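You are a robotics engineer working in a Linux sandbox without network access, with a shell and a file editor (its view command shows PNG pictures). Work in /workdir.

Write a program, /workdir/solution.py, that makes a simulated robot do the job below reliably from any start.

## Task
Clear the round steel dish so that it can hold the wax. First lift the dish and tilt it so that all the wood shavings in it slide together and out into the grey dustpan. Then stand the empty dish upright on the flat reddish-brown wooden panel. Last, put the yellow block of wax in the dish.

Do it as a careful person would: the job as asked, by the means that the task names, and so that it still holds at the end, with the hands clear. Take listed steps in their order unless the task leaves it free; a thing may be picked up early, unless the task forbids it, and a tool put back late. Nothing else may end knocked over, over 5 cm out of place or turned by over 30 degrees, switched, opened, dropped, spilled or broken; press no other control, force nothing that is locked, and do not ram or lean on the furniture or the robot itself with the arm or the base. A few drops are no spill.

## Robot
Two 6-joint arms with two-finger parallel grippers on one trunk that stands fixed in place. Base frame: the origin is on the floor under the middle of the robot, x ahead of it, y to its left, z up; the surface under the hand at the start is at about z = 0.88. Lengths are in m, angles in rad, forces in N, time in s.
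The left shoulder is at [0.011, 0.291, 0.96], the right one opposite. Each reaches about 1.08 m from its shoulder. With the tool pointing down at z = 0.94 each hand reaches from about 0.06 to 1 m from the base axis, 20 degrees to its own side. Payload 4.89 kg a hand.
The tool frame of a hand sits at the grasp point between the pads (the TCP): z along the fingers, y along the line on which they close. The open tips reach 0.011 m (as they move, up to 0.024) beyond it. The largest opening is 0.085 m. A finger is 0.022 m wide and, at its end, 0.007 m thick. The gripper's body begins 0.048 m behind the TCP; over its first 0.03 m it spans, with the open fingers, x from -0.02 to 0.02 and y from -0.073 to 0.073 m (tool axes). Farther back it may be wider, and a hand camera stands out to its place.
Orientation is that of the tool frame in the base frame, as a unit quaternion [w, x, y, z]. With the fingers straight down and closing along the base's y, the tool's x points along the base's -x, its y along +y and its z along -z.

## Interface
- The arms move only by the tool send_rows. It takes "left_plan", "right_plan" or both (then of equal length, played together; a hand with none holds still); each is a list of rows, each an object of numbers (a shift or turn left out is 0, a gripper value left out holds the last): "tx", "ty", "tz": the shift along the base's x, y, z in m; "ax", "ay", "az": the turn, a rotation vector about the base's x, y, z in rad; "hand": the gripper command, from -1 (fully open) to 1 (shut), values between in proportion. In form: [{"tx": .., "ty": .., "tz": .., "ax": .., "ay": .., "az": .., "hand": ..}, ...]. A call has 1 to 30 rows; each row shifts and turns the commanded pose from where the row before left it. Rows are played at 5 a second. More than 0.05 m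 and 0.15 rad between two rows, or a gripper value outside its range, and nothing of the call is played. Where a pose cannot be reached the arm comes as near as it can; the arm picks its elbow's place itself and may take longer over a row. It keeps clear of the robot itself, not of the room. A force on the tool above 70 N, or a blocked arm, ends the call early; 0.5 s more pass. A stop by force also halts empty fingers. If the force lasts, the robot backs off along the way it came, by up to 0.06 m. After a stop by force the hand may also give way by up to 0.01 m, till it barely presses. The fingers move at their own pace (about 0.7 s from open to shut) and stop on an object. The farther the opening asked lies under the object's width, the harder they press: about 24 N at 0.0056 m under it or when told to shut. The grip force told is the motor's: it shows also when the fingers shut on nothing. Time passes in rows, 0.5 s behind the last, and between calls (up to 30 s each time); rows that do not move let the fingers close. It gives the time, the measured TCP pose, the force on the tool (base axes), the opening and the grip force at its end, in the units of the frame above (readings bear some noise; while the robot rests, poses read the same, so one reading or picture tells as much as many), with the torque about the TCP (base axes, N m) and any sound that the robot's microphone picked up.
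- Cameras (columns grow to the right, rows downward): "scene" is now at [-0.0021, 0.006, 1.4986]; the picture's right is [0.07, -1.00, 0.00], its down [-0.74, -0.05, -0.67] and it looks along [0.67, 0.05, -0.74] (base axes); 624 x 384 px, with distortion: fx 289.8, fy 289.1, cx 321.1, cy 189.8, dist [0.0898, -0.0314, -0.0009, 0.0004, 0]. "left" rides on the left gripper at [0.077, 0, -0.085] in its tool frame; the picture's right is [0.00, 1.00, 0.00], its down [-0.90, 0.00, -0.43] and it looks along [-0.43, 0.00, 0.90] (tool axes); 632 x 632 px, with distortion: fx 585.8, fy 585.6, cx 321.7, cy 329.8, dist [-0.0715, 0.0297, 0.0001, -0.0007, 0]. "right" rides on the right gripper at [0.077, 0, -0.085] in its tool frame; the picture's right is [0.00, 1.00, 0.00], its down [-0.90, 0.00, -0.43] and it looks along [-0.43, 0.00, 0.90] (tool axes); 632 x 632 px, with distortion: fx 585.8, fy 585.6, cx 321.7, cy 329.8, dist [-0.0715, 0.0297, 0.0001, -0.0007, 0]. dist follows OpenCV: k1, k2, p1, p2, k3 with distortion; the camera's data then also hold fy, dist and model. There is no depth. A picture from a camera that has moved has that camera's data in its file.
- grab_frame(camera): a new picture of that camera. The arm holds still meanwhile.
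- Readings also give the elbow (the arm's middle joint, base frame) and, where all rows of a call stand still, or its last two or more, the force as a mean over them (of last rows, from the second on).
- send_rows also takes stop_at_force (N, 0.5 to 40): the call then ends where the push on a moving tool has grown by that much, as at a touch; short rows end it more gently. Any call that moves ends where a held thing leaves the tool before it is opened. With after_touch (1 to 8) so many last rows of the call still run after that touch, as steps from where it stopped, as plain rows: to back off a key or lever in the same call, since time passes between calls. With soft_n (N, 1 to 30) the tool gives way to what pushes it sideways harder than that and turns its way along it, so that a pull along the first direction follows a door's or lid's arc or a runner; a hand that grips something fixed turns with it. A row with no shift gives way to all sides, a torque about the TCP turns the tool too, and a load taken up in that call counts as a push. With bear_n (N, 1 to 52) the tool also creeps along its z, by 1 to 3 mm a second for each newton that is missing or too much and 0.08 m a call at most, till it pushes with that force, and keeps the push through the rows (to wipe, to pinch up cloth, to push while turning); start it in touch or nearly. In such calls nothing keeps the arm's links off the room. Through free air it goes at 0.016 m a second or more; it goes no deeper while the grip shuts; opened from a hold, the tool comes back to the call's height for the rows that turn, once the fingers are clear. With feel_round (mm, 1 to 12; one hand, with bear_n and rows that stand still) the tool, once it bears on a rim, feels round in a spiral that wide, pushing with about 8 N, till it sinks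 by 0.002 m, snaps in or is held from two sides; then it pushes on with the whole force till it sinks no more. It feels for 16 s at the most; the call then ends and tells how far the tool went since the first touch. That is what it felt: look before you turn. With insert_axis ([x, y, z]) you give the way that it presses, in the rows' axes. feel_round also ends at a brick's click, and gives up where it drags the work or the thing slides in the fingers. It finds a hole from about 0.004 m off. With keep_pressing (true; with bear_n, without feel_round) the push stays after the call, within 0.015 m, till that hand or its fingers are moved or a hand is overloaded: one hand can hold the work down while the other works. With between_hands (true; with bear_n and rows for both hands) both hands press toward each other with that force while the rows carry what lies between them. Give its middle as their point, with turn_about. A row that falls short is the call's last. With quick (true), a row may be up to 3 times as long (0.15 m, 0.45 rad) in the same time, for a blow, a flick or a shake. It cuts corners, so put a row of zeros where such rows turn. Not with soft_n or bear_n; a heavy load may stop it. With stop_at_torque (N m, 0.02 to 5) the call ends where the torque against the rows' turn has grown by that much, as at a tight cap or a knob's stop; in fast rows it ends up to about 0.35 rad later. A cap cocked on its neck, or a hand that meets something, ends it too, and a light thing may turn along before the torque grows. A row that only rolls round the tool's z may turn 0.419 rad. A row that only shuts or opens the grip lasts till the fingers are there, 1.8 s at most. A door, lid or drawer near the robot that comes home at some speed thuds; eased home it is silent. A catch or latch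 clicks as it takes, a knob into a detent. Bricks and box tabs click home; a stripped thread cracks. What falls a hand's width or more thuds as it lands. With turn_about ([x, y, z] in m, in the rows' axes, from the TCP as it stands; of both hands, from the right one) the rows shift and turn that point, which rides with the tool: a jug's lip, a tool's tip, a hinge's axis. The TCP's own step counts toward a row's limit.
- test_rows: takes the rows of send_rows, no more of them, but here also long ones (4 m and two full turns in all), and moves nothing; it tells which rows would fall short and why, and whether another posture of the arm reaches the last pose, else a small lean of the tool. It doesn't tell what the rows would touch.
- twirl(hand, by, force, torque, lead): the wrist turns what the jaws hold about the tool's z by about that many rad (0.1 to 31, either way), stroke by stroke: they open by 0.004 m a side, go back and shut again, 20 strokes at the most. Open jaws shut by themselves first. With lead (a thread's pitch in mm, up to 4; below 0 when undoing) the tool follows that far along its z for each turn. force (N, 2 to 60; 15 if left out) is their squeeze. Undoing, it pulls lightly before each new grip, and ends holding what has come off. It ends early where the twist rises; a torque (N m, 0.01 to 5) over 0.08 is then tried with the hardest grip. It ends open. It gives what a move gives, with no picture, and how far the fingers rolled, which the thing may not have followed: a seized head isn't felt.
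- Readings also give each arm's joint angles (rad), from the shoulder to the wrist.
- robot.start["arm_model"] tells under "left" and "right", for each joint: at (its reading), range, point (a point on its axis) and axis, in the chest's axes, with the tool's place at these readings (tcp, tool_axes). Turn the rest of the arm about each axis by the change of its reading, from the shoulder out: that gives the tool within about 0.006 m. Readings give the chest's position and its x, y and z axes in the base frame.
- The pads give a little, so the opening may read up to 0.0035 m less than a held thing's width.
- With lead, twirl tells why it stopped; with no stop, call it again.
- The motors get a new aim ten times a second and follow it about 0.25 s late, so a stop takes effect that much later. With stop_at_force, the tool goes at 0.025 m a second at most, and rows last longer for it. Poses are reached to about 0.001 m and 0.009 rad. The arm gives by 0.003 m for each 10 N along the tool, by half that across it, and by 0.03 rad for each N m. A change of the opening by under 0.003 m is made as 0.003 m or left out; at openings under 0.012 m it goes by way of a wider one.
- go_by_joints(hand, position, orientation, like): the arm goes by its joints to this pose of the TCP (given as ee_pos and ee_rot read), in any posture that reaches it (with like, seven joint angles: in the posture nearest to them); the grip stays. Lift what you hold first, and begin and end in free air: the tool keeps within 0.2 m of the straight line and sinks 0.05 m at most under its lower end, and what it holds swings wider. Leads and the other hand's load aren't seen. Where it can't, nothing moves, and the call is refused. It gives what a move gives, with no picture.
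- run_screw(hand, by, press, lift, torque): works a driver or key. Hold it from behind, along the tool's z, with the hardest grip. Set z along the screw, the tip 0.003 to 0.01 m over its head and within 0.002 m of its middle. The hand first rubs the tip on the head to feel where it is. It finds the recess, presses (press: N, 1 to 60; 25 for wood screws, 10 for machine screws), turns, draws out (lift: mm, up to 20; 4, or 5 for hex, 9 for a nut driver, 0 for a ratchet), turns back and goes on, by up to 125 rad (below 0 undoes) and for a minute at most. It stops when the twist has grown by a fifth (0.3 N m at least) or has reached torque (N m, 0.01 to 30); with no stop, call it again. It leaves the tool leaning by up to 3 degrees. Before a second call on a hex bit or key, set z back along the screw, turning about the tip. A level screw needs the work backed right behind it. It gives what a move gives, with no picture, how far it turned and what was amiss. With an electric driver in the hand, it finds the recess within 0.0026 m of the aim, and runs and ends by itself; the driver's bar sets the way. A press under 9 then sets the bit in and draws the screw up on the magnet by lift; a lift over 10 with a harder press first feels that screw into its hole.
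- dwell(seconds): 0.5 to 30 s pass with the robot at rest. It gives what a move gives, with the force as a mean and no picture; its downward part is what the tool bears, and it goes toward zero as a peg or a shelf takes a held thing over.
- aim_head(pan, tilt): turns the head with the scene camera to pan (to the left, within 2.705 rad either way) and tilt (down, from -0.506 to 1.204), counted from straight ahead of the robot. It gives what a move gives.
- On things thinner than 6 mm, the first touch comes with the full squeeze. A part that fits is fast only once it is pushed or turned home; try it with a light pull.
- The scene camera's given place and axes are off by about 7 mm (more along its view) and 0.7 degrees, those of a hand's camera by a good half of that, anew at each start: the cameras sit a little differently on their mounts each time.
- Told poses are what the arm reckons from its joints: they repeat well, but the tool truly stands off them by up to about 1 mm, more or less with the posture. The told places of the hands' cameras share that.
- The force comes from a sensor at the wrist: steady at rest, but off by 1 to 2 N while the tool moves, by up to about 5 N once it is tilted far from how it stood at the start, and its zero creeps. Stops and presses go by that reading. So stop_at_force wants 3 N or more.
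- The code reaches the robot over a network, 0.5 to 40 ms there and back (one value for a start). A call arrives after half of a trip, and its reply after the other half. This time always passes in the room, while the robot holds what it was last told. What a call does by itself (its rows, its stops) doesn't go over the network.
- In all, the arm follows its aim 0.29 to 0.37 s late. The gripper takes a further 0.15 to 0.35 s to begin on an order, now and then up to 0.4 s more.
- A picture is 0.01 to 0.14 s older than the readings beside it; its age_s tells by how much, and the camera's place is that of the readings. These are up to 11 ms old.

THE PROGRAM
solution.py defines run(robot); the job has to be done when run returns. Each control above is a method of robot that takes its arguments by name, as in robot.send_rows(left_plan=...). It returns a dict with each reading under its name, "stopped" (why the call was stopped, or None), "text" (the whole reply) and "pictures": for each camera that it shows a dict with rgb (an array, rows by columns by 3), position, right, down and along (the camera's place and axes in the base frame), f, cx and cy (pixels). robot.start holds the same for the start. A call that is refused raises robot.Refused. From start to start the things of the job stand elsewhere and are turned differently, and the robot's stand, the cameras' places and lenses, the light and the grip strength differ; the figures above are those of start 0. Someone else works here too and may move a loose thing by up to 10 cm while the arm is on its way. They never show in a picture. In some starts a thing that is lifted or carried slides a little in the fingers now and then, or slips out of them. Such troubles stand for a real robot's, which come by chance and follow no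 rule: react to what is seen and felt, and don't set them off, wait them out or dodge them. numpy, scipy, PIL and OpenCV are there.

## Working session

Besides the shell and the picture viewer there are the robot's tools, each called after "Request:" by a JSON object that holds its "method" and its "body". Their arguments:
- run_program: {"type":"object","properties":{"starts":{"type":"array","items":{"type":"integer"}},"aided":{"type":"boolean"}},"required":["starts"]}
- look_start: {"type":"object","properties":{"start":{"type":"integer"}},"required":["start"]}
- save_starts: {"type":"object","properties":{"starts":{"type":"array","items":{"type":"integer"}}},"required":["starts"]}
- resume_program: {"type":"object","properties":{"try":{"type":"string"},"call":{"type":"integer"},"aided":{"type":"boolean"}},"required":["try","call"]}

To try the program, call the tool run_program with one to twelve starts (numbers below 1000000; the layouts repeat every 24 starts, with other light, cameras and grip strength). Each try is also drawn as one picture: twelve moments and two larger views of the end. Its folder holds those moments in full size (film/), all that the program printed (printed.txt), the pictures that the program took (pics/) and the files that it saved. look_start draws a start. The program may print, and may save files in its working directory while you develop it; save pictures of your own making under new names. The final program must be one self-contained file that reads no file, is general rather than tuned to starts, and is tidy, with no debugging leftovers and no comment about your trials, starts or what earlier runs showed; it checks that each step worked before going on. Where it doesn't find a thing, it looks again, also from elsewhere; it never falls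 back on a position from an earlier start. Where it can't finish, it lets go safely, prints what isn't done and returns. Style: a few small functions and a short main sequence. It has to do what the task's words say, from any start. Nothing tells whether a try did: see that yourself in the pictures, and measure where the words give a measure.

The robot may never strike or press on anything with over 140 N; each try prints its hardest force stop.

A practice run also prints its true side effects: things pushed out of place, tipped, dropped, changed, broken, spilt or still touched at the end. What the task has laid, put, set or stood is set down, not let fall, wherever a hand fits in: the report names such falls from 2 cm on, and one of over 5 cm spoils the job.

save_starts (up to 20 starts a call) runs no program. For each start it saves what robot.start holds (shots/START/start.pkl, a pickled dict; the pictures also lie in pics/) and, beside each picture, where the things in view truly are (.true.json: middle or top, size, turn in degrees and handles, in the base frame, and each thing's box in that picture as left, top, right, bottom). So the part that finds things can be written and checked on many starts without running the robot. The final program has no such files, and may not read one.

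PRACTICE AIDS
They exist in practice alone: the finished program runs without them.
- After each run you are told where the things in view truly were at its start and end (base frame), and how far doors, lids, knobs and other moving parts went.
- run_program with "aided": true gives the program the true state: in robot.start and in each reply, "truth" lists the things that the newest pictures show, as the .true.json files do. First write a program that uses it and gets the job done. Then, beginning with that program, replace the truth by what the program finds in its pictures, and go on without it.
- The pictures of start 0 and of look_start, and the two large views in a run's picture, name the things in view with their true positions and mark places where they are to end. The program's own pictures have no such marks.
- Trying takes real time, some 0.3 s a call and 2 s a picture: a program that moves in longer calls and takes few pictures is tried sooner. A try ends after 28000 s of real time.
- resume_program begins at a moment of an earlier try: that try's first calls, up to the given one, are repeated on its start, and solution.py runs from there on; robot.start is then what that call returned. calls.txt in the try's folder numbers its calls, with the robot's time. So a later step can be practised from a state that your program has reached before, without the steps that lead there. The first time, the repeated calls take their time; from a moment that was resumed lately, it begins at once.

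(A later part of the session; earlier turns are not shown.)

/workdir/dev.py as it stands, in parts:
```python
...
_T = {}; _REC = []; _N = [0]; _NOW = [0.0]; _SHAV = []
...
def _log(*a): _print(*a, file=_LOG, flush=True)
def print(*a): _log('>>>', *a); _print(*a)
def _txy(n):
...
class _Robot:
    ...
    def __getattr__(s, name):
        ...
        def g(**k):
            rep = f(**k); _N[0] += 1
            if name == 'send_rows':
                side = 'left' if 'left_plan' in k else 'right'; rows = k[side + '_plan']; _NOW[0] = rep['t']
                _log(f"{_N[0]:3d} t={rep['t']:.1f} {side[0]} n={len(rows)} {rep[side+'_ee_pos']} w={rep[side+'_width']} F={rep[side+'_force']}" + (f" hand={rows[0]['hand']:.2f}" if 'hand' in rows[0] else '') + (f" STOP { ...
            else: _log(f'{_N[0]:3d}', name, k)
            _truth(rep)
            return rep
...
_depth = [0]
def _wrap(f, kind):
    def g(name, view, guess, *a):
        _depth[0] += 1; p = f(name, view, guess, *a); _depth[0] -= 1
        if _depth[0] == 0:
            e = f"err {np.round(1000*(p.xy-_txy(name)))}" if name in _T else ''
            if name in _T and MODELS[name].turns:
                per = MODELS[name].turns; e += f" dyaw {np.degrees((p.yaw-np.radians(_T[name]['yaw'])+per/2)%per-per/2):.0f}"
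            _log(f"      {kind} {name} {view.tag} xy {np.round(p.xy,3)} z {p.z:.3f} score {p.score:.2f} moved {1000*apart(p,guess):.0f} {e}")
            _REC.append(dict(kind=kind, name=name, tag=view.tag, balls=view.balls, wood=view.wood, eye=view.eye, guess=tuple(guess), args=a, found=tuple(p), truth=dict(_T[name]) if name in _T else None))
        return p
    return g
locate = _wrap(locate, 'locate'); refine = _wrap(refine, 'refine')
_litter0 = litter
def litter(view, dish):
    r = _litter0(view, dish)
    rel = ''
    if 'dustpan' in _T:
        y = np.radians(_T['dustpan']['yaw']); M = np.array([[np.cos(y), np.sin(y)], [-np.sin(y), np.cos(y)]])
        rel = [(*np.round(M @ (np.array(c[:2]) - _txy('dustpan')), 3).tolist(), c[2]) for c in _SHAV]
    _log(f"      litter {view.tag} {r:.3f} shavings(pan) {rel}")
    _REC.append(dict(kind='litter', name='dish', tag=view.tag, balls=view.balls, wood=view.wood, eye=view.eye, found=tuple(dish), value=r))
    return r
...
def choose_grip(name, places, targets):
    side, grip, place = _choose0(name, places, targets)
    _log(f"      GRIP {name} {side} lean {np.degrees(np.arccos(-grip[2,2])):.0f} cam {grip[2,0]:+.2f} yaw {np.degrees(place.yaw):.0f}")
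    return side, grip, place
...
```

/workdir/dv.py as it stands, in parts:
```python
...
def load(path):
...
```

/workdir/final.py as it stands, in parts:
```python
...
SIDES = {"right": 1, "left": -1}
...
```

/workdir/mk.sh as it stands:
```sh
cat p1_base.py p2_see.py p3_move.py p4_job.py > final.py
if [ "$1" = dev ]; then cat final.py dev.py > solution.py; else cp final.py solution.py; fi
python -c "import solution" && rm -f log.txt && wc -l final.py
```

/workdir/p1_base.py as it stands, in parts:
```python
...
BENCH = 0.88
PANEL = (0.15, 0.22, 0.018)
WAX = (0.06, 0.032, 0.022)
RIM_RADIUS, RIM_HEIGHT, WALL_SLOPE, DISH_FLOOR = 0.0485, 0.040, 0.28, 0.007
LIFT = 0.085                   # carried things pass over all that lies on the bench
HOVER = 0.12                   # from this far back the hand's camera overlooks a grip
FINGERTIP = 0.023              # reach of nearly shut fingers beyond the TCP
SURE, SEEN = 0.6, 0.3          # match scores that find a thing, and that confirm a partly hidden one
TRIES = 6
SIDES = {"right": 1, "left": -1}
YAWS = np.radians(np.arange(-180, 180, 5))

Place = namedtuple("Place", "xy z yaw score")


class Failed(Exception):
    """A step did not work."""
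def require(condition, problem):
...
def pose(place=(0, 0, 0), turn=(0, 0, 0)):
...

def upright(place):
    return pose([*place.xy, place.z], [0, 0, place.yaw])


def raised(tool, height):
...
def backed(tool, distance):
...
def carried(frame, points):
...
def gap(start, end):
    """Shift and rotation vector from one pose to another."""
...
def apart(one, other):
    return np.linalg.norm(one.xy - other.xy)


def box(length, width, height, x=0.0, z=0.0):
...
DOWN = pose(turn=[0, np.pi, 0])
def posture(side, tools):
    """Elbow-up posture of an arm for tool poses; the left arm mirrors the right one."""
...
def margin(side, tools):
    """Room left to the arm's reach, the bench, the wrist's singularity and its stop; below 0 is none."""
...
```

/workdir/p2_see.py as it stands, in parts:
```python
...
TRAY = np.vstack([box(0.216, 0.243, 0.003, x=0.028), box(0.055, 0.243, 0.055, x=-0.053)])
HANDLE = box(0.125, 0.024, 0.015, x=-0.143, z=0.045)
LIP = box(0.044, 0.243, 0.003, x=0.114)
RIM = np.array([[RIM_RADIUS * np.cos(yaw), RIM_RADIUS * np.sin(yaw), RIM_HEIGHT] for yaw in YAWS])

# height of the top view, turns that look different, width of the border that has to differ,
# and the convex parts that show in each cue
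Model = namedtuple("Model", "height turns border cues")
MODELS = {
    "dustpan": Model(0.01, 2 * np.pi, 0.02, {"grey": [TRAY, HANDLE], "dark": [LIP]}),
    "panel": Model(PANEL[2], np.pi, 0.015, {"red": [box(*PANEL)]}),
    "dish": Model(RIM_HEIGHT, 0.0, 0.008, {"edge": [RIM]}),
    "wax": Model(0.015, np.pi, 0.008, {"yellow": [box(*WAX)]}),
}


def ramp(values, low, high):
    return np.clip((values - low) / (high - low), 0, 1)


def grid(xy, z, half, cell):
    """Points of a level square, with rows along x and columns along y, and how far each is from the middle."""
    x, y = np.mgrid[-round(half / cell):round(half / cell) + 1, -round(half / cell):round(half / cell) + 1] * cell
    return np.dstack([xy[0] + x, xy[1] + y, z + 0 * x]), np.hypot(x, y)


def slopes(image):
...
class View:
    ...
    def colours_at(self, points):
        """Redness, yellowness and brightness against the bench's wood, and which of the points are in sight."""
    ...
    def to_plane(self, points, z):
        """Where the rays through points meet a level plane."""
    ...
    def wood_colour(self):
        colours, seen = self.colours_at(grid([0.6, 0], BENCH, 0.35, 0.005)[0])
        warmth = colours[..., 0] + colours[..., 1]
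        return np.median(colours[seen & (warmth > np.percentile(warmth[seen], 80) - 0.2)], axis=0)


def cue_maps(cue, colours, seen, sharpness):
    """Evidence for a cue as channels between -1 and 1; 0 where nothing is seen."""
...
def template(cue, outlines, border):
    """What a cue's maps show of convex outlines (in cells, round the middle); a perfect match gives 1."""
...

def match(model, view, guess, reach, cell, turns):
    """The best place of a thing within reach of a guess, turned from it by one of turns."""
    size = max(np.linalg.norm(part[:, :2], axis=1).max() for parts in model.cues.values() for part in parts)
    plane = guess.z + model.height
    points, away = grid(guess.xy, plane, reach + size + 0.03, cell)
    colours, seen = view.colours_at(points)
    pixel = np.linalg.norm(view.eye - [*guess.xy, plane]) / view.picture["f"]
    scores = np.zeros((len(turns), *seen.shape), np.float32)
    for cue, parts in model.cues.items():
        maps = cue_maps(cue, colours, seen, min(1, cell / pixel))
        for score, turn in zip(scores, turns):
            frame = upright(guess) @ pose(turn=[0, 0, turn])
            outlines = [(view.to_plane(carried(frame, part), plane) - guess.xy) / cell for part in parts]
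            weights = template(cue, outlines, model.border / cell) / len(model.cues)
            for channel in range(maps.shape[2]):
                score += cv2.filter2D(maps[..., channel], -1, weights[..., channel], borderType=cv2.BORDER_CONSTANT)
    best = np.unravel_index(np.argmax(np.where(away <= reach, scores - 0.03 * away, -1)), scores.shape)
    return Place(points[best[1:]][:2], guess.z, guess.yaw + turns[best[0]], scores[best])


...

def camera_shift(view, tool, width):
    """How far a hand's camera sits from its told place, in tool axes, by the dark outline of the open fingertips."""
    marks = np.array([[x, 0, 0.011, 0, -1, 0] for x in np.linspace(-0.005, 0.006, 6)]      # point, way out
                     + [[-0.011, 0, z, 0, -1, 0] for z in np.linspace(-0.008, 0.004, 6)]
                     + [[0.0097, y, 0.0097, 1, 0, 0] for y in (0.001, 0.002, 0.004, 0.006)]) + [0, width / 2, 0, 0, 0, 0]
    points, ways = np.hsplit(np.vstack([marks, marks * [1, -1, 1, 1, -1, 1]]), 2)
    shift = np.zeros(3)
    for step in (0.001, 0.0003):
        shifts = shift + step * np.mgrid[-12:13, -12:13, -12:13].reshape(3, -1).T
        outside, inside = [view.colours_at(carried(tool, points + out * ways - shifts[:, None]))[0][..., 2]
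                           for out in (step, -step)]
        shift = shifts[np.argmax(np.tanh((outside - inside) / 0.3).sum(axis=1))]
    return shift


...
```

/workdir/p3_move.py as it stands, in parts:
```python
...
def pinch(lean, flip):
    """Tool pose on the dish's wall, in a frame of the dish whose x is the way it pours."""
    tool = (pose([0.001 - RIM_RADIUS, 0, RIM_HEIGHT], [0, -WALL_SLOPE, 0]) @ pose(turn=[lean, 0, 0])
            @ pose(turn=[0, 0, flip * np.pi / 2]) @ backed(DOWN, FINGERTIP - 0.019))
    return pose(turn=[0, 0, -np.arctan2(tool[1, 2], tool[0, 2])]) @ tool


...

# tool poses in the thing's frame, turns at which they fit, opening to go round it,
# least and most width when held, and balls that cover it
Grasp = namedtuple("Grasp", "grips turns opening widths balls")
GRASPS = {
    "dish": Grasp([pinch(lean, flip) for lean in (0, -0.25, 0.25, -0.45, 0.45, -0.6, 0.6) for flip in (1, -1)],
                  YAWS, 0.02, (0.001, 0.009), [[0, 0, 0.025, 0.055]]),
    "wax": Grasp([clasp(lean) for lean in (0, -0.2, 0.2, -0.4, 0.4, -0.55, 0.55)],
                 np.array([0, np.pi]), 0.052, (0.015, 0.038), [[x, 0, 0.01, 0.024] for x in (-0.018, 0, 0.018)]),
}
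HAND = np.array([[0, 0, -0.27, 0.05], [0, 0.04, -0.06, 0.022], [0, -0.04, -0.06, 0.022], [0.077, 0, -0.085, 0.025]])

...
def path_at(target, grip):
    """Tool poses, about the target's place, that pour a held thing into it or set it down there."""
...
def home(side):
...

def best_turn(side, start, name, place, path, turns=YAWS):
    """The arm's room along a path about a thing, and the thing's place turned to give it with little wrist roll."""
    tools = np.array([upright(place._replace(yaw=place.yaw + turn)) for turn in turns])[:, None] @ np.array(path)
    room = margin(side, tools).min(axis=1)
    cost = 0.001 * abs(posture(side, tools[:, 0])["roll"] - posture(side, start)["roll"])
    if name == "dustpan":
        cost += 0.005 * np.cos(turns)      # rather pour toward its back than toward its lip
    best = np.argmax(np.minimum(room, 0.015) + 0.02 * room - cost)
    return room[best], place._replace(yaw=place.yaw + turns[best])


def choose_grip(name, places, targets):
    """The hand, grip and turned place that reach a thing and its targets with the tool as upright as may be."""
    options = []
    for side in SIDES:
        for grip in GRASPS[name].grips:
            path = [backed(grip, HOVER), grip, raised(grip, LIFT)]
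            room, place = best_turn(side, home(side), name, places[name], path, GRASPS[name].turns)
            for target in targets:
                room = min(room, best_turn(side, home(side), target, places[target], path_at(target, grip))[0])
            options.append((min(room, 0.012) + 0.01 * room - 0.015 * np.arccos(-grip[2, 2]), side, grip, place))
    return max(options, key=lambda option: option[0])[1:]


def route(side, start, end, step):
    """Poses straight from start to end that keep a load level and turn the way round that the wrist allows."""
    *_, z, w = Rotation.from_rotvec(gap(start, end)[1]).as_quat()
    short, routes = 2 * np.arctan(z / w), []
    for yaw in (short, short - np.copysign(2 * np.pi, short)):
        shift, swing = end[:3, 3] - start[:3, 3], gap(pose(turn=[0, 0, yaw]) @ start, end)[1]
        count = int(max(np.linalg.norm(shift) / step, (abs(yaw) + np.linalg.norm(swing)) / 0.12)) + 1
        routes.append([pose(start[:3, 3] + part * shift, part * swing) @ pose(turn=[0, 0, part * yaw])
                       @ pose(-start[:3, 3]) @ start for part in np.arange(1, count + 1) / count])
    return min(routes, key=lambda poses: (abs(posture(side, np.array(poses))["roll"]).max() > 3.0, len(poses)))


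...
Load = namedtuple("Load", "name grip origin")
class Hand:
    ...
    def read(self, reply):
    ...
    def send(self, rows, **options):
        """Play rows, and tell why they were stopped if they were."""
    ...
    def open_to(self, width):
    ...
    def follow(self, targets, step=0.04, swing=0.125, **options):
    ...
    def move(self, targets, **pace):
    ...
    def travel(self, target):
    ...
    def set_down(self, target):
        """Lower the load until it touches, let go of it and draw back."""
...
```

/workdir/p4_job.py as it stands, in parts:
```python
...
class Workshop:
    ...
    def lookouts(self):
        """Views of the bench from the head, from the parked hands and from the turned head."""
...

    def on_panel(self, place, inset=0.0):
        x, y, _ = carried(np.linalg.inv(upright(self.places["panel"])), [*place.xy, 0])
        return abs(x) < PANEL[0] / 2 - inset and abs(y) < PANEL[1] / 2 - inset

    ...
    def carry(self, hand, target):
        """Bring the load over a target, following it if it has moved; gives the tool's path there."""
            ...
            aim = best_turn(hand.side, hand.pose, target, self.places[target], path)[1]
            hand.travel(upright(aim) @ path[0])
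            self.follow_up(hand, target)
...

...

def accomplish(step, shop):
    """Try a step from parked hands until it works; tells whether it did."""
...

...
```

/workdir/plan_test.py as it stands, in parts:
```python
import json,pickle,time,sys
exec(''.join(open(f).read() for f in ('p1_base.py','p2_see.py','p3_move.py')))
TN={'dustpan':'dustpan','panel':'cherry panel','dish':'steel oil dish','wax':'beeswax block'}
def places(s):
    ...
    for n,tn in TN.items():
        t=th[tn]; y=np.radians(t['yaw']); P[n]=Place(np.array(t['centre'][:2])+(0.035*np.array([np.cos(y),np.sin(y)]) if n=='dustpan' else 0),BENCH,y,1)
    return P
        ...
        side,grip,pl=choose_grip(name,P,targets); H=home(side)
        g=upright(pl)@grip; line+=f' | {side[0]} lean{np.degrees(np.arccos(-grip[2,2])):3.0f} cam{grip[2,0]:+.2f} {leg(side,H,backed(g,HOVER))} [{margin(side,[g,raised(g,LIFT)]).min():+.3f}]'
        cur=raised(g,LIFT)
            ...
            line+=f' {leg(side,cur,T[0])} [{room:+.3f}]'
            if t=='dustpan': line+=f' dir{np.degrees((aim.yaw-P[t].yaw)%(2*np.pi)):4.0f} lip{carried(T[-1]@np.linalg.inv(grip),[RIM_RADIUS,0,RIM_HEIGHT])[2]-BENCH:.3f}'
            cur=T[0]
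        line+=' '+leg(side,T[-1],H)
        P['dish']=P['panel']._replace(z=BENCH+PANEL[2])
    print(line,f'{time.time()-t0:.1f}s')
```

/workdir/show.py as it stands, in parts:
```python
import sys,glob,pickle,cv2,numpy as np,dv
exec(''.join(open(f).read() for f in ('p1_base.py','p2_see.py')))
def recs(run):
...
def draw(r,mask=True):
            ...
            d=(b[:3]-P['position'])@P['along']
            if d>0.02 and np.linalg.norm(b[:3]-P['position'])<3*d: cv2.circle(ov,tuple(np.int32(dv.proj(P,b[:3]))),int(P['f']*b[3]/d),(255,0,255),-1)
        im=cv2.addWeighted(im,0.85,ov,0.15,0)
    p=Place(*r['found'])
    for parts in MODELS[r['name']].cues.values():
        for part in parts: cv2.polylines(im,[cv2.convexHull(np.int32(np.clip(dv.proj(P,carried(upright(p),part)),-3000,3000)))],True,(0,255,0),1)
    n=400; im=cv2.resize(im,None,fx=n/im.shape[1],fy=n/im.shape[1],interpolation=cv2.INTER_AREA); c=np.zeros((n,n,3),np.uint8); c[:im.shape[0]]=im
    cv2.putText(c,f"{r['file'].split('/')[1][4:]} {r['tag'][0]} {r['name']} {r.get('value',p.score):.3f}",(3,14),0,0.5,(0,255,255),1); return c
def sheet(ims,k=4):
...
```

View /workdir/v.png

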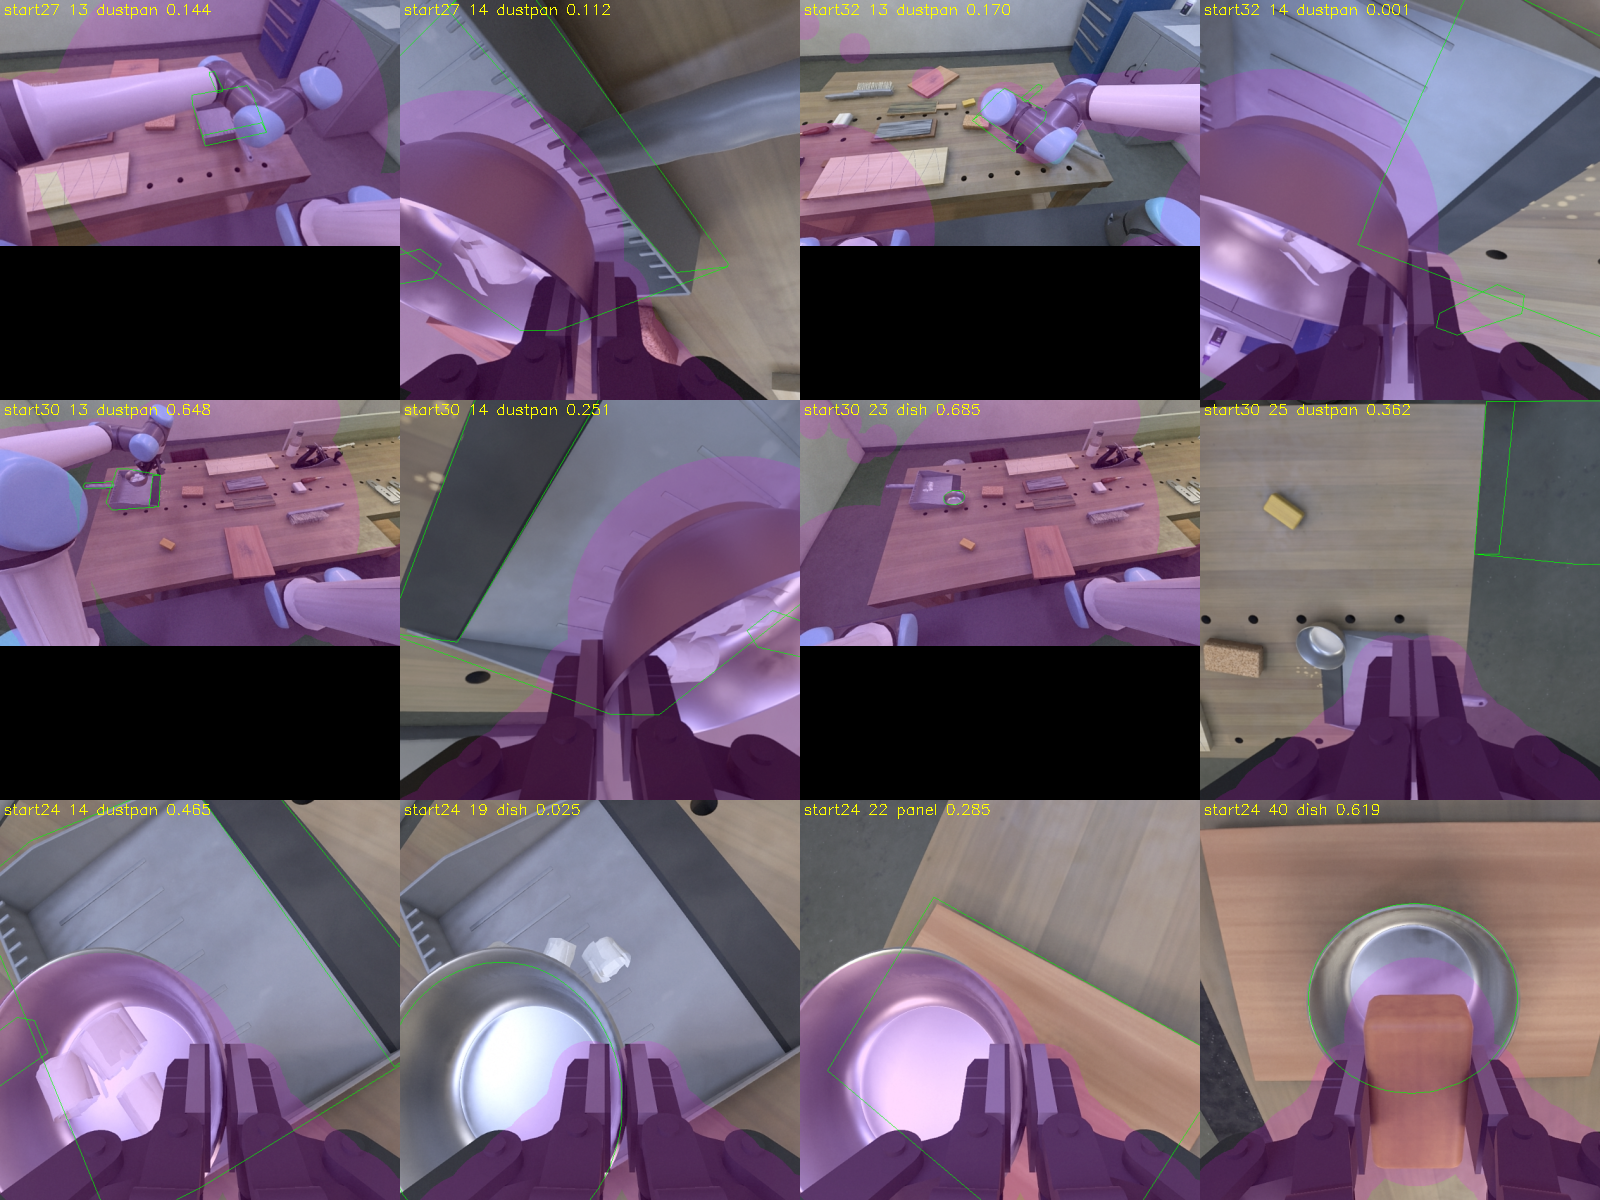

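View /workdir/runs/007_start30/film.png

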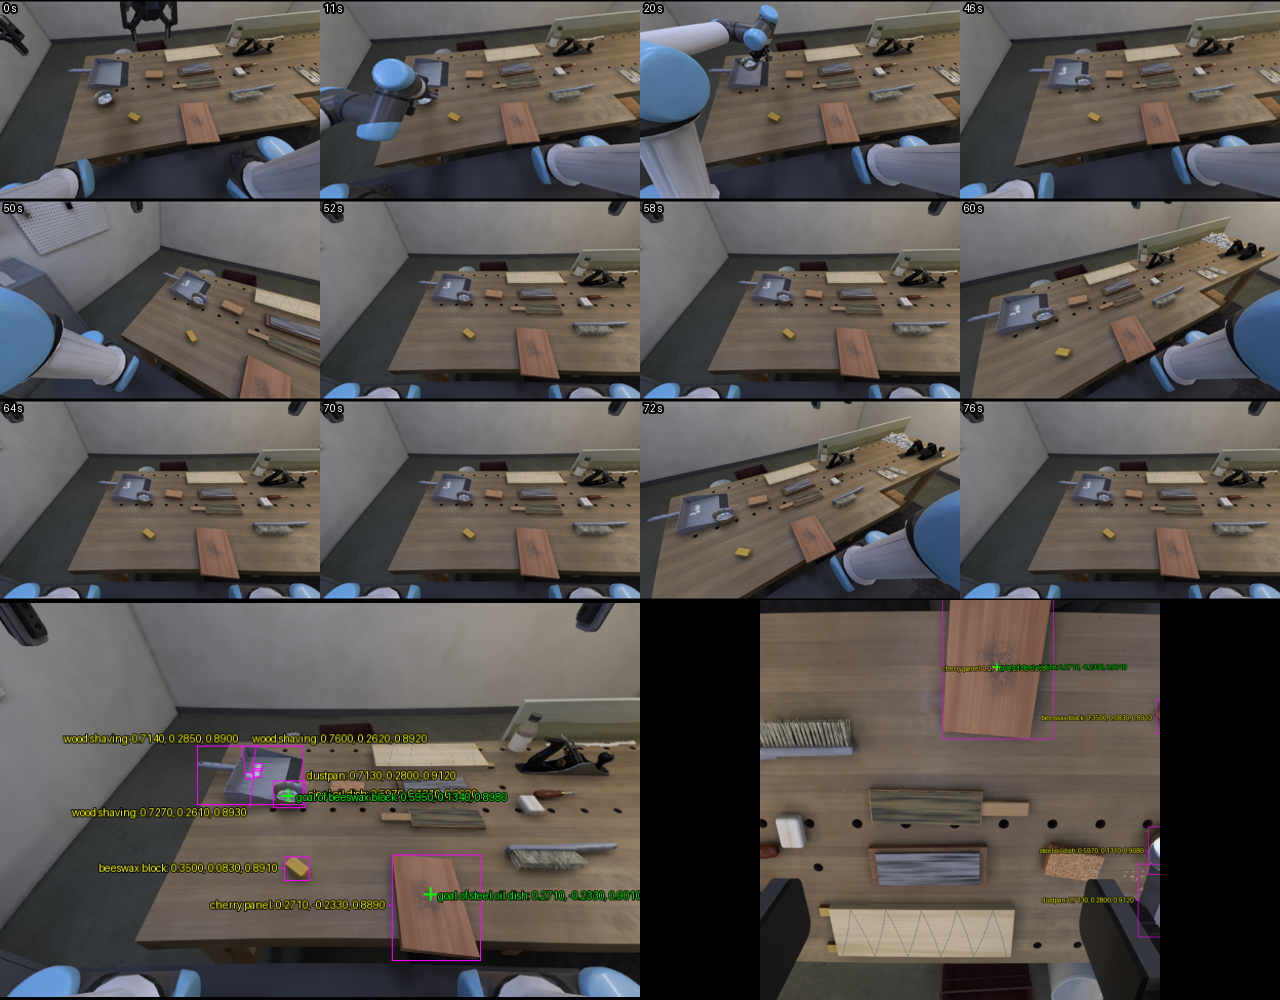

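```bash
cd /workdir && python - <<'E'
s=open('p1_base.py').read()
s=s.replace('''SURE, SEEN = 0.6, 0.3          # match scores that find a thing, and that confirm a partly hidden one
''','')
s=s.replace('''
Place = namedtuple("Place", "xy z yaw score")

''','''
''')
s=s.replace('''def upright(place):
    return pose([*place.xy, place.z], [0, 0, place.yaw])
''','''def spins(yaws):
    return np.array([pose(turn=[0, 0, yaw]) for yaw in yaws])
''')
s=s.replace("np.linalg.norm(one.xy - other.xy)","np.linalg.norm(one[:2, 3] - other[:2, 3])")
open('p1_base.py','w').write(s)

s=open('p2_see.py').read()
a=s.index('# height of the top view'); b=s.index('def ramp')
s=s[:a]+'''# height of the top view, turns that look different, width of the border that has to differ,
# the score that nothing else reaches, and the convex parts that show in each cue
Model = namedtuple("Model", "height turns border sure cues")
MODELS = {
    "dustpan": Model(0.01, 2 * np.pi, 0.02, 0.48, {"grey": [TRAY, HANDLE], "dark": [LIP]}),
    "panel": Model(PANEL[2], np.pi, 0.015, 0.5, {"red": [box(*PANEL)]}),
    "dish": Model(RIM_HEIGHT, 0.0, 0.008, 0.6, {"edge": [RIM]}),
    "wax": Model(0.015, np.pi, 0.008, 0.5, {"yellow": [box(*WAX)]}),
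}


'''+s[b:]
s=s.replace('''def grid(xy, z, half, cell):''','''def grid(middle, half, cell):''').replace("np.dstack([xy[0] + x, xy[1] + y, z + 0 * x])","middle + np.dstack([x, y, 0 * x])")
s=s.replace("grid([0.6, 0], BENCH, 0.35, 0.005)","grid([0.6, 0, BENCH], 0.35, 0.005)")
a=s.index('def match'); b=s.index('def camera_shift')
s=s[:a]+'''def match(model, view, guess, reach, cell, changes):
    """Score and frame of the best fit within reach of a guessed frame, changed by one of the given poses."""
    size = max(np.linalg.norm(part[:, :2], axis=1).max() for parts in model.cues.values() for part in parts)
    middle = carried(guess, [0, 0, model.height])
    points, away = grid(middle, reach + size + 0.03, cell)
    colours, seen = view.colours_at(points)
    scores = np.zeros((len(changes), *seen.shape), np.float32)
    for cue, parts in model.cues.items():
        maps = cue_maps(cue, colours, seen, min(1, cell * view.picture["f"] / np.linalg.norm(view.eye - middle)))
        for score, frame in zip(scores, guess @ changes):
            outlines = [(view.to_plane(carried(frame, part), middle[2]) - middle[:2]) / cell for part in parts]
            weights = template(cue, outlines, model.border / cell) / len(model.cues)
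            for channel in range(maps.shape[2]):
                score += cv2.filter2D(maps[..., channel], -1, weights[..., channel], borderType=cv2.BORDER_CONSTANT)
    best = np.unravel_index(np.argmax(np.where(away <= reach, scores - 0.03 * away, -1)), scores.shape)
    return scores[best], pose(points[best[1:]] - middle) @ guess @ changes[best[0]]


def refine(name, view, guess):
    model = MODELS[name]
    turns = np.radians(np.arange(-8, 9, 2)) if model.turns else [0.0]
    return match(model, view, guess, 2 * model.border, model.border / 8, spins(turns))


def locate(name, view, guess, reach):
    """Score and frame of a thing close to a guess or, if that fits clearly better, anywhere within reach."""
    model = MODELS[name]
    turns = np.arange(-model.turns / 2, model.turns / 2 + 1e-6, np.radians(10))
    rough = match(model, view, guess, reach, min(model.border / 2, reach / 60), spins(turns))[1]
    near, far = refine(name, view, guess), refine(name, view, rough)
    return far if far[0] > near[0] + 0.06 else near


def fit_rim(view, dish):
    """Score and frame of a dish that may lie tilted or on top of something."""
    for step in (1, 0.5, 0.25):
        changes = [pose([0, 0, RIM_HEIGHT + 0.01 * up], [0.2 * x, 0.2 * y, 0]) @ pose([0, 0, -RIM_HEIGHT])
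                   for x, y, up in step * np.mgrid[-2:3, -2:3, -2:3].reshape(3, -1).T + [0, 0, 2 * (step == 1)]]
        score, dish = match(MODELS["dish"], view, dish, 0.04 * step, 0.004 * step, np.array(changes))
    return score, dish


def litter(view, dish):
    """Share of the dish's floor in sight that shows sharp edges: shavings have them, bare steel has none."""
    points, away = grid(carried(dish, [0, 0, DISH_FLOOR]), 0.03, 0.0005)
    colours, seen = view.colours_at(points)
    mouth = carried(dish, [0, 0, RIM_HEIGHT])
    seen &= (away < 0.026) & (np.linalg.norm(view.to_plane(points, mouth[2]) - mouth[:2], axis=-1) < 0.042)
    edges = np.hypot(*slopes(cv2.GaussianBlur(colours[..., 2], (0, 0), 1))) > 0.025
    return (edges & seen).sum() / max(seen.sum(), 1)


'''+s[b:]
open('p2_see.py','w').write(s)

s=open('p3_move.py').read()
s=s.replace('''    tool = (pose([0.001 - RIM_RADIUS, 0, RIM_HEIGHT], [0, -WALL_SLOPE, 0]) @ pose(turn=[lean, 0, 0])
            @ pose(turn=[0, 0, flip * np.pi / 2]) @ backed(DOWN, FINGERTIP - 0.019))
''','''    wall = pose([0.001 - RIM_RADIUS, 0, RIM_HEIGHT], [0, -WALL_SLOPE, 0]) @ pose([0, 0, -0.01])
    tool = wall @ pose(turn=[0, 0, flip * np.pi / 2]) @ pose(turn=[0, lean, 0]) @ backed(DOWN, FINGERTIP - 0.01)
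''')
s=s.replace("for lean in (0, -0.25, 0.25, -0.45, 0.45, -0.6, 0.6) for flip","for lean in (0, 0.25, 0.45, 0.6) for flip")
s=s.replace("YAWS, 0.02,","spins(YAWS), 0.02,").replace("np.array([0, np.pi]), 0.052","spins([0, np.pi]), 0.052")
a=s.index('def best_turn'); b=s.index('def choose_grip')
s=s[:a]+'''def best_turn(side, start, name, frame, path, turns=spins(YAWS)):
    """The arm's room along a path about a thing, and the thing's frame turned to give it with little wrist roll."""
    tools = frame @ turns[:, None] @ np.array(path)
    room = margin(side, tools).min(axis=1)
    cost = 0.001 * abs(posture(side, tools[:, 0])["roll"] - posture(side, start)["roll"])
    if name == "dustpan":
        cost += 0.005 * turns[:, 0, 0]      # rather pour toward its back than toward its lip
    best = np.argmax(np.minimum(room, 0.015) + 0.02 * room - cost)
    return room[best], frame @ turns[best]


'''+s[b:]
s=s.replace("turned place that","turned frame that").replace("room, place = best_turn","room, frame = best_turn").replace("side, grip, place))","side, grip, frame))")
open('p3_move.py','w').write(s)

s=open('p4_job.py').read()
a=s.index('    def on_panel'); b=s.index('def accomplish')
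s=s[:a]+'''    def on_panel(self, frame, inset=0.0):
        x, y, _ = carried(np.linalg.inv(self.places["panel"]), frame[:3, 3])
        return abs(x) < PANEL[0] / 2 - inset and abs(y) < PANEL[1] / 2 - inset

    def search(self, *names):
        """Find things anywhere on the bench or on the panel."""
        missing = list(names)
        for view in self.lookouts():
            for name in list(missing):
                score, frame = locate(name, view, pose([0.62, 0, BENCH]), 0.65)
                if name in GRASPS and "panel" not in missing and self.on_panel(frame):
                    score, frame = locate(name, view, raised(frame, PANEL[2]), 0.12)
                if score > MODELS[name].sure:
                    self.places[name] = frame
                    missing.remove(name)
            if not missing:
                return
        raise Failed(f"the {missing[0]} is nowhere to be seen")

    def confirm(self, name, view, tolerance):
        """Make sure from a hand's view that a thing is about where it was thought to be."""
        score, frame = locate(name, view, self.places[name], 0.12)
        require(score > 0.3 and apart(frame, self.places[name]) < tolerance, f"the {name} is not where it should be")
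        self.places[name] = frame

    def pick(self, name, *targets):
        """Take hold of a thing in a way that reaches the targets too, and lift it."""
        side, grip, self.places[name] = choose_grip(name, self.places, targets)
        hand, grasp = self.hands[side], GRASPS[name]
        hand.open_to(grasp.opening)
        for distance, tolerance in ((HOVER, 0.06), (0.035, 0.008)):
            hand.travel(backed(self.places[name] @ grip, distance))
            self.confirm(name, self.view(side), tolerance)
        tool = self.places[name] @ grip
        hand.follow([tool], step=0.005, stop_at_force=5)
        require(np.linalg.norm(gap(hand.pose, tool)[0]) < 0.005, f"the fingers do not get round the {name}")
        hand.open_to(0)
        require(grasp.widths[0] < hand.width < grasp.widths[1], f"the fingers missed the {name}")
        if name == "wax":
            self.confirm(name, self.view(side), 0.012)
        hand.load = Load(name, grip, hand.pose)
        hand.move([raised(hand.pose, LIFT)], step=0.012)
        return hand

    def carry(self, hand, target):
        """Bring the load over a target, following it if it has moved; gives the tool's path there."""
        path = path_at(target, hand.load.grip)
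        for _ in range(TRIES):
            aim = best_turn(hand.side, hand.pose, target, self.places[target], path)[1]
            hand.travel(aim @ path[0])
            for camera, least in (("scene", MODELS[target].sure), (hand.side, 0.12)):
                score, frame = locate(target, self.view(camera), self.places[target], 0.12)
                if score > least:
                    self.places[target] = frame
            require(score > least, f"the {target} is out of sight")
            if apart(frame, aim) < 0.025:
                return list(pose(frame[:3, 3] - aim[:3, 3]) @ aim @ path)
        raise Failed(f"the {target} does not stay put")

    def pour(self, hand):
        """Tip the held dish over the dustpan and right it again, until it looks empty."""
        for _ in range(3):
            path = self.carry(hand, "dustpan")
            hand.move(path, swing=0.05)
            hand.send([{}] * 4)
            hand.move([raised(tool, 0.015) for tool in path[:0:-1]] + path[:1])
            view = self.view(hand.side, "dish")
            if litter(view, refine("dish", view, hand.pose @ np.linalg.inv(hand.load.grip))[1]) < 0.04:
                self.emptied = True
                return


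def clear_dish(shop):
    targets = ["panel"] if shop.emptied else ["dustpan", "panel"]
    shop.search(*targets, "dish")
    hand = shop.pick("dish", *targets)
    if not shop.emptied:
        shop.pour(hand)
    hand.set_down(shop.carry(hand, "panel")[1])
    view = shop.view(hand.side)
    shop.places["dish"] = raised(shop.places["panel"], PANEL[2])
    shop.confirm("dish", view, 0.06)
    shop.places["panel"] = refine("panel", view, shop.places["panel"])[1]
    shop.emptied = litter(view, shop.places["dish"]) < 0.04
    require(shop.emptied, "shavings are left in the dish")
    require(shop.on_panel(shop.places["dish"], 0.035), "the dish is not well on the panel")


def put_wax(shop):
    shop.search("wax")
    if apart(shop.places["wax"], shop.places["dish"]) < RIM_RADIUS:
        return
    hand = shop.pick("wax", "dish")
    hand.set_down(shop.carry(hand, "dish")[1])
    view = shop.view(hand.side)
    shop.confirm("dish", view, 0.02)
    shop.places["wax"] = raised(shop.places["dish"], DISH_FLOOR)
    shop.confirm("wax", view, 0.025)


'''+s[b:]
open('p4_job.py','w').write(s)

s=open('dev.py').read()
a=s.index('def _wrap'); b=s.index('_litter0 =')
s=s[:a]+'''def _wrap(f, kind):
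    def g(*args):
        name, view, guess, *a = args if kind != 'fit_rim' else ('dish', *args)
        _depth[0] += 1; score, p = f(*args); _depth[0] -= 1
        if _depth[0] == 0:
            e = f"err {np.round(1000*(carried(p,[0,0,0.02 if name=='dish' else 0])[:2]-_txy(name)))}" if name in _T else ''
            if name in _T and MODELS[name].turns:
                per = MODELS[name].turns; e += f" dyaw {np.degrees((np.arctan2(p[1,0],p[0,0])-np.radians(_T[name]['yaw'])+per/2)%per-per/2):.0f}"
            _log(f"      {kind} {name} {view.tag} {np.round(p[:3,3],3)} tilt {np.degrees(np.arccos(min(1,p[2,2]))):.0f} score {score:.2f} moved {1000*apart(p,guess):.0f} {e}")
            _REC.append(dict(kind=kind, name=name, tag=view.tag, balls=view.balls, wood=view.wood, eye=view.eye, guess=guess, args=a, found=p, score=score, truth=dict(_T[name]) if name in _T else None))
        return score, p
    return g
locate = _wrap(locate, 'locate'); refine = _wrap(refine, 'refine'); fit_rim = _wrap(fit_rim, 'fit_rim')
'''+s[b:]
s=s.replace("found=tuple(dish), value=r","found=dish, score=r").replace("yaw {np.degrees(place.yaw):.0f}","yaw {np.degrees(np.arctan2(place[1,0],place[0,0])):.0f}")
s=s.replace("f\" STOP {rep['stopped']}\"","f\" STOP {rep['stopped'][:70]}\"")
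open('dev.py','w').write(s)
s=open('show.py').read()
s=s.replace("p=Place(*r['found'])","p=r['found']").replace("carried(upright(p),part)","carried(p,part)").replace("r.get('value',p.score)","r['score']").replace("if d>0.02 and","if r['tag'][1]!='scene' and d>0.02 and")
open('show.py','w').write(s)
s=open('plan_test.py').read()
s=s.replace("P[n]=Place(np.array(t['centre'][:2])+(0.035*np.array([np.cos(y),np.sin(y)]) if n=='dustpan' else 0),BENCH,y,1)","P[n]=pose([*t['centre'][:2],BENCH],[0,0,y])@pose([0.035*(n=='dustpan'),0,0])")
s=s.replace("upright(pl)","pl").replace("upright(aim)","aim").replace("np.degrees((aim.yaw-P[t].yaw)%(2*np.pi))","np.degrees(gap(P[t],aim)[1][2])").replace("P['panel']._replace(z=BENCH+PANEL[2])","raised(P['panel'],PANEL[2])")
open('plan_test.py','w').write(s)
E
python plan_test.py | cut -c1-125; sh mk.sh dev
```

```text
 0 | l lean 30 cam+0.42 +0.020/29 [+0.017] +0.039/15 [+0.025] dir-140 lip0.090 +0.071/20 [+0.070] +0.010/22 | l lean  0 cam-0
 1 | r lean 16 cam-0.00 +0.023/21 [+0.076] +0.020/15 [+0.020] dir  85 lip0.091 +0.017/20 [+0.017] +0.010/25 | l lean 11 cam-0
 2 | r lean 16 cam-0.00 +0.022/23 [+0.075] +0.084/11 [+0.019] dir -55 lip0.091 +0.029/10 [+0.029] +0.010/24 | l lean 11 cam-0
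 3 | l lean 30 cam+0.42 +0.021/27 [+0.018] +0.034/18 [+0.025] dir  25 lip0.090 +0.070/21 [+0.071] +0.010/23 | l lean 11 cam-0
 4 | r lean 21 cam+0.24 +0.023/22 [+0.080] +0.080/17 [+0.018] dir -95 lip0.081 +0.016/19 [+0.016] +0.010/25 | l lean 11 cam-0
 5 | l lean 16 cam-0.00 +0.022/23 [+0.083] +0.085/18 [+0.019] dir -80 lip0.091 +0.070/20 [+0.070] +0.010/21 | l lean  0 cam-0
 6 | l lean 38 cam+0.54 +0.023/17 [+0.080] +0.059/11 [+0.012] dir 140 lip0.085 +0.063/18 [+0.061] +0.010/29 | l lean  0 cam-0
 7 | r lean 16 cam-0.00 +0.023/23 [+0.067] +0.016/16 [+0.016] dir 120 lip0.091 +0.027/19 [+0.048] +0.010/24 | l lean 11 cam-0
 8 | r lean 38 cam+0.54 +0.023/23 [+0.059] +0.014/18 [+0.014] dir -70 lip0.085 +0.011/24 [+0.011] +0.010/32 | l lean  0 cam-0
 9 | r lean 16 cam-0.00 +0.021/24 [+0.038] +0.039/19 [+0.044] dir-140 lip0.091 +0.016/20 [+0.016] +0.010/25 | l lean 11 cam+0
10 | r lean 16 cam-0.00 +0.021/25 [+0.030] +0.032/14 [+0.017] dir  90 lip0.091 +0.041/14 [+0.064] +0.010/23 | l lean 11 cam-0
11 | r lean 21 cam+0.24 +0.022/24 [+0.061] +0.067/16 [+0.043] dir 165 lip0.081 +0.016/17 [+0.016] +0.010/25 | l lean 23 cam-0
12 | r lean 16 cam-0.00 +0.023/22 [+0.084] +0.050/16 [+0.043] dir 170 lip0.091 +0.026/19 [+0.026] +0.010/24 | l lean 11 cam-0
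13 | r lean 16 cam-0.00 +0.022/24 [+0.060] +0.042/18 [+0.022] dir 175 lip0.091 +0.055/18 [+0.055] +0.010/23 | r lean 23 cam-0
14 | l lean 16 cam-0.00 +0.020/23 [+0.086] +0.085/11 [+0.021] dir -55 lip0.091 +0.066/24 [+0.066] +0.010/22 | l lean  0 cam-0
15 | l lean 16 cam-0.00 +0.021/23 [+0.079] +0.085/13 [+0.019] dir -60 lip0.091 +0.082/19 [+0.082] +0.010/22 | l lean  0 cam-0
16 | r lean 16 cam-0.00 +0.019/21 [+0.030] +0.024/17 [+0.024] dir-110 lip0.091 +0.031/14 [+0.089] +0.010/20 | l lean  0 cam-0
17 | l lean 30 cam+0.42 +0.021/27 [+0.016] +0.033/13 [+0.018] dir  70 lip0.090 +0.063/21 [+0.063] +0.010/22 | l lean  0 cam-0
18 | l lean 38 cam+0.54 +0.020/28 [+0.021] +0.012/11 [-0.007] dir 105 lip0.085 +0.025/23 [+0.059] +0.010/24 | l lean 11 cam-0
19 | r lean 16 cam-0.00 +0.021/24 [+0.037] +0.020/21 [+0.020] dir-110 lip0.091 +0.027/16 [+0.089] +0.010/22 | l lean 11 cam-0
20 | l lean 21 cam+0.24 +0.022/23 [+0.081] +0.080/14 [+0.018] dir -55 lip0.081 +0.054/20 [+0.054] +0.010/22 | l lean  0 cam-0
21 | l lean 16 cam-0.00 +0.022/25 [+0.018] +0.036/19 [+0.017] dir 115 lip0.091 +0.084/23 [+0.080] +0.010/22 | l lean  0 cam-0
22 | r lean 16 cam-0.00 +0.023/23 [+0.059] +0.015/15 [+0.015] dir  65 lip0.091 +0.025/20 [+0.025] +0.010/24 | l lean 11 cam-0
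23 | l lean 16 cam-0.00 +0.022/25 [+0.022] +0.043/17 [+0.051] dir-165 lip0.091 +0.071/23 [+0.069] +0.010/22 | l lean  0 cam-0
599 final.py
```

```bash
cd /workdir && python - <<'E'
s=open('p3_move.py').read()
a=s.index('def best_turn'); b=s.index('def route')
s=s[:a]+'''def best_turn(side, start, name, frame, path):
    """The arm's room along a path about a thing, and the frame in which the path has room and little wrist roll."""
    changes = LEEWAY[name]
    tools = frame @ changes[:, None] @ np.array(path)
    room = margin(side, tools).min(axis=1)
    cost = 0.001 * abs(posture(side, tools[:, 0])["roll"] - posture(side, start)["roll"]) + 0.2 * abs(changes[:, 1, 3])
    if name == "dustpan":
        cost += 0.005 * changes[:, 0, 0]      # rather pour toward its back than toward its lip
    best = np.argmax(np.minimum(room, 0.015) + 0.02 * room - cost)
    return room[best] - 0.2 * abs(changes[best, 1, 3]), frame @ changes[best]


def choose_grip(name, places, targets):
    """The hand, grip and turned frame that reach a thing and its targets with the tool as upright as may be."""
    options = []
    for side in SIDES:
        for grip in GRASPS[name].grips:
            path = [backed(grip, HOVER), grip, raised(grip, LIFT)]
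            room, frame = best_turn(side, home(side), name, places[name], path)
            for target in targets:
                room = min(room, best_turn(side, home(side), target, places[target], path_at(target, grip))[0])
            options.append((min(room, 0.012) + 0.01 * room - 0.015 * np.arccos(-grip[2, 2]), side, grip, frame))
    return max(options, key=lambda option: option[0])[1:]


'''+s[b:]
s=s.replace('''# tool poses in the thing's frame, turns at which they fit, opening to go round it,
# least and most width when held, and balls that cover it
Grasp = namedtuple("Grasp", "grips turns opening widths balls")''','''# tool poses in the thing's frame, opening to go round it, least and most width when held, and balls that cover it
Grasp = namedtuple("Grasp", "grips opening widths balls")''').replace("spins(YAWS), 0.02,","0.02,").replace("spins([0, np.pi]), 0.052","0.052")
s=s.replace('''HAND = np.array''','''# turns and shifts about each thing that serve as well
LEEWAY = {"dish": spins(YAWS), "wax": spins([0, np.pi]),
          "panel": np.vstack([pose([0, y, 0]) @ spins(YAWS) for y in (0, -0.04, 0.04)]),
          "dustpan": np.vstack([pose([0, y, 0]) @ spins(YAWS) for y in (0, -0.03, 0.03)])}
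HAND = np.array''')
open('p3_move.py','w').write(s)
s=open('p4_job.py').read()
s=s.replace('''            aim = best_turn(hand.side, hand.pose, target, self.places[target], path)[1]
''','''            before = self.places[target]
            aim = best_turn(hand.side, hand.pose, target, before, path)[1]
''').replace('''            if apart(frame, aim) < 0.025:
                return list(pose(frame[:3, 3] - aim[:3, 3]) @ aim @ path)''','''            if apart(frame, before) < 0.025:
                return list(pose(frame[:3, 3] - before[:3, 3]) @ aim @ path)''')
open('p4_job.py','w').write(s)
s=open('plan_test.py').read()
s=s.replace("if t=='dustpan': line+=","line+=' S'*int(apart(aim,P[t])>0.01)\n            if t=='dustpan': line+=")
open('plan_test.py','w').write(s)
E
python plan_test.py | cut -c1-112 | grep -E " S|lean 3"; sh mk.sh dev
cat > summ.py <<'E'
import sys,glob,re,pickle,numpy as np
for run in sorted(glob.glob(f'runs/{sys.argv[1]}_*'),key=lambda r:int(r.split('start')[1])):
    L=open(run+'/log.txt').read().split('\n'); out=[]
    for l in L:
        if '>>>' in l: out.append(l.strip()[4:60])
        if 'GRIP' in l: out.append(' '.join(l.split()[1:7]))
        if 'litter' in l: out.append('L'+l.split()[3])
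        if 'STOP' in l and 'force on the tool changed' not in l: out.append(l.split()[0]+' '+l.split()[1]+' '+l[l.index('STOP')+32:][:30])
    sh=[l for l in L if 'litter' in l]
    print(run[5:],'|'.join(out)); print('      ',sh[-1].split('(pan)')[1] if sh else '')
E
```

```text
 0 | l lean 30 cam+0.42 +0.020/29 [+0.017] +0.039/15 [+0.025] dir-140 lip0.090 +0.071/20 [+0.070] +0.010/22 | l 
 3 | l lean 30 cam+0.42 +0.021/27 [+0.018] +0.034/18 [+0.025] dir  25 lip0.090 +0.070/21 [+0.071] +0.010/23 | l 
 6 | l lean 38 cam+0.54 +0.023/17 [+0.080] +0.059/11 [+0.012] dir 140 lip0.085 +0.063/18 [+0.061] +0.010/29 | l 
 8 | r lean 38 cam+0.54 +0.023/23 [+0.059] +0.014/18 [+0.014] dir -70 lip0.085 +0.011/24 [+0.011] +0.010/32 | l 
17 | l lean 30 cam+0.42 +0.021/27 [+0.016] +0.033/13 [+0.018] dir  70 lip0.090 +0.063/21 [+0.063] +0.010/22 | l 
18 | r lean 38 cam+0.54 +0.022/26 [+0.059] +0.000/39 [+0.015] dir  90 lip0.085 +0.005/21 [-0.003] S +0.010/27 | 
604 final.py
```

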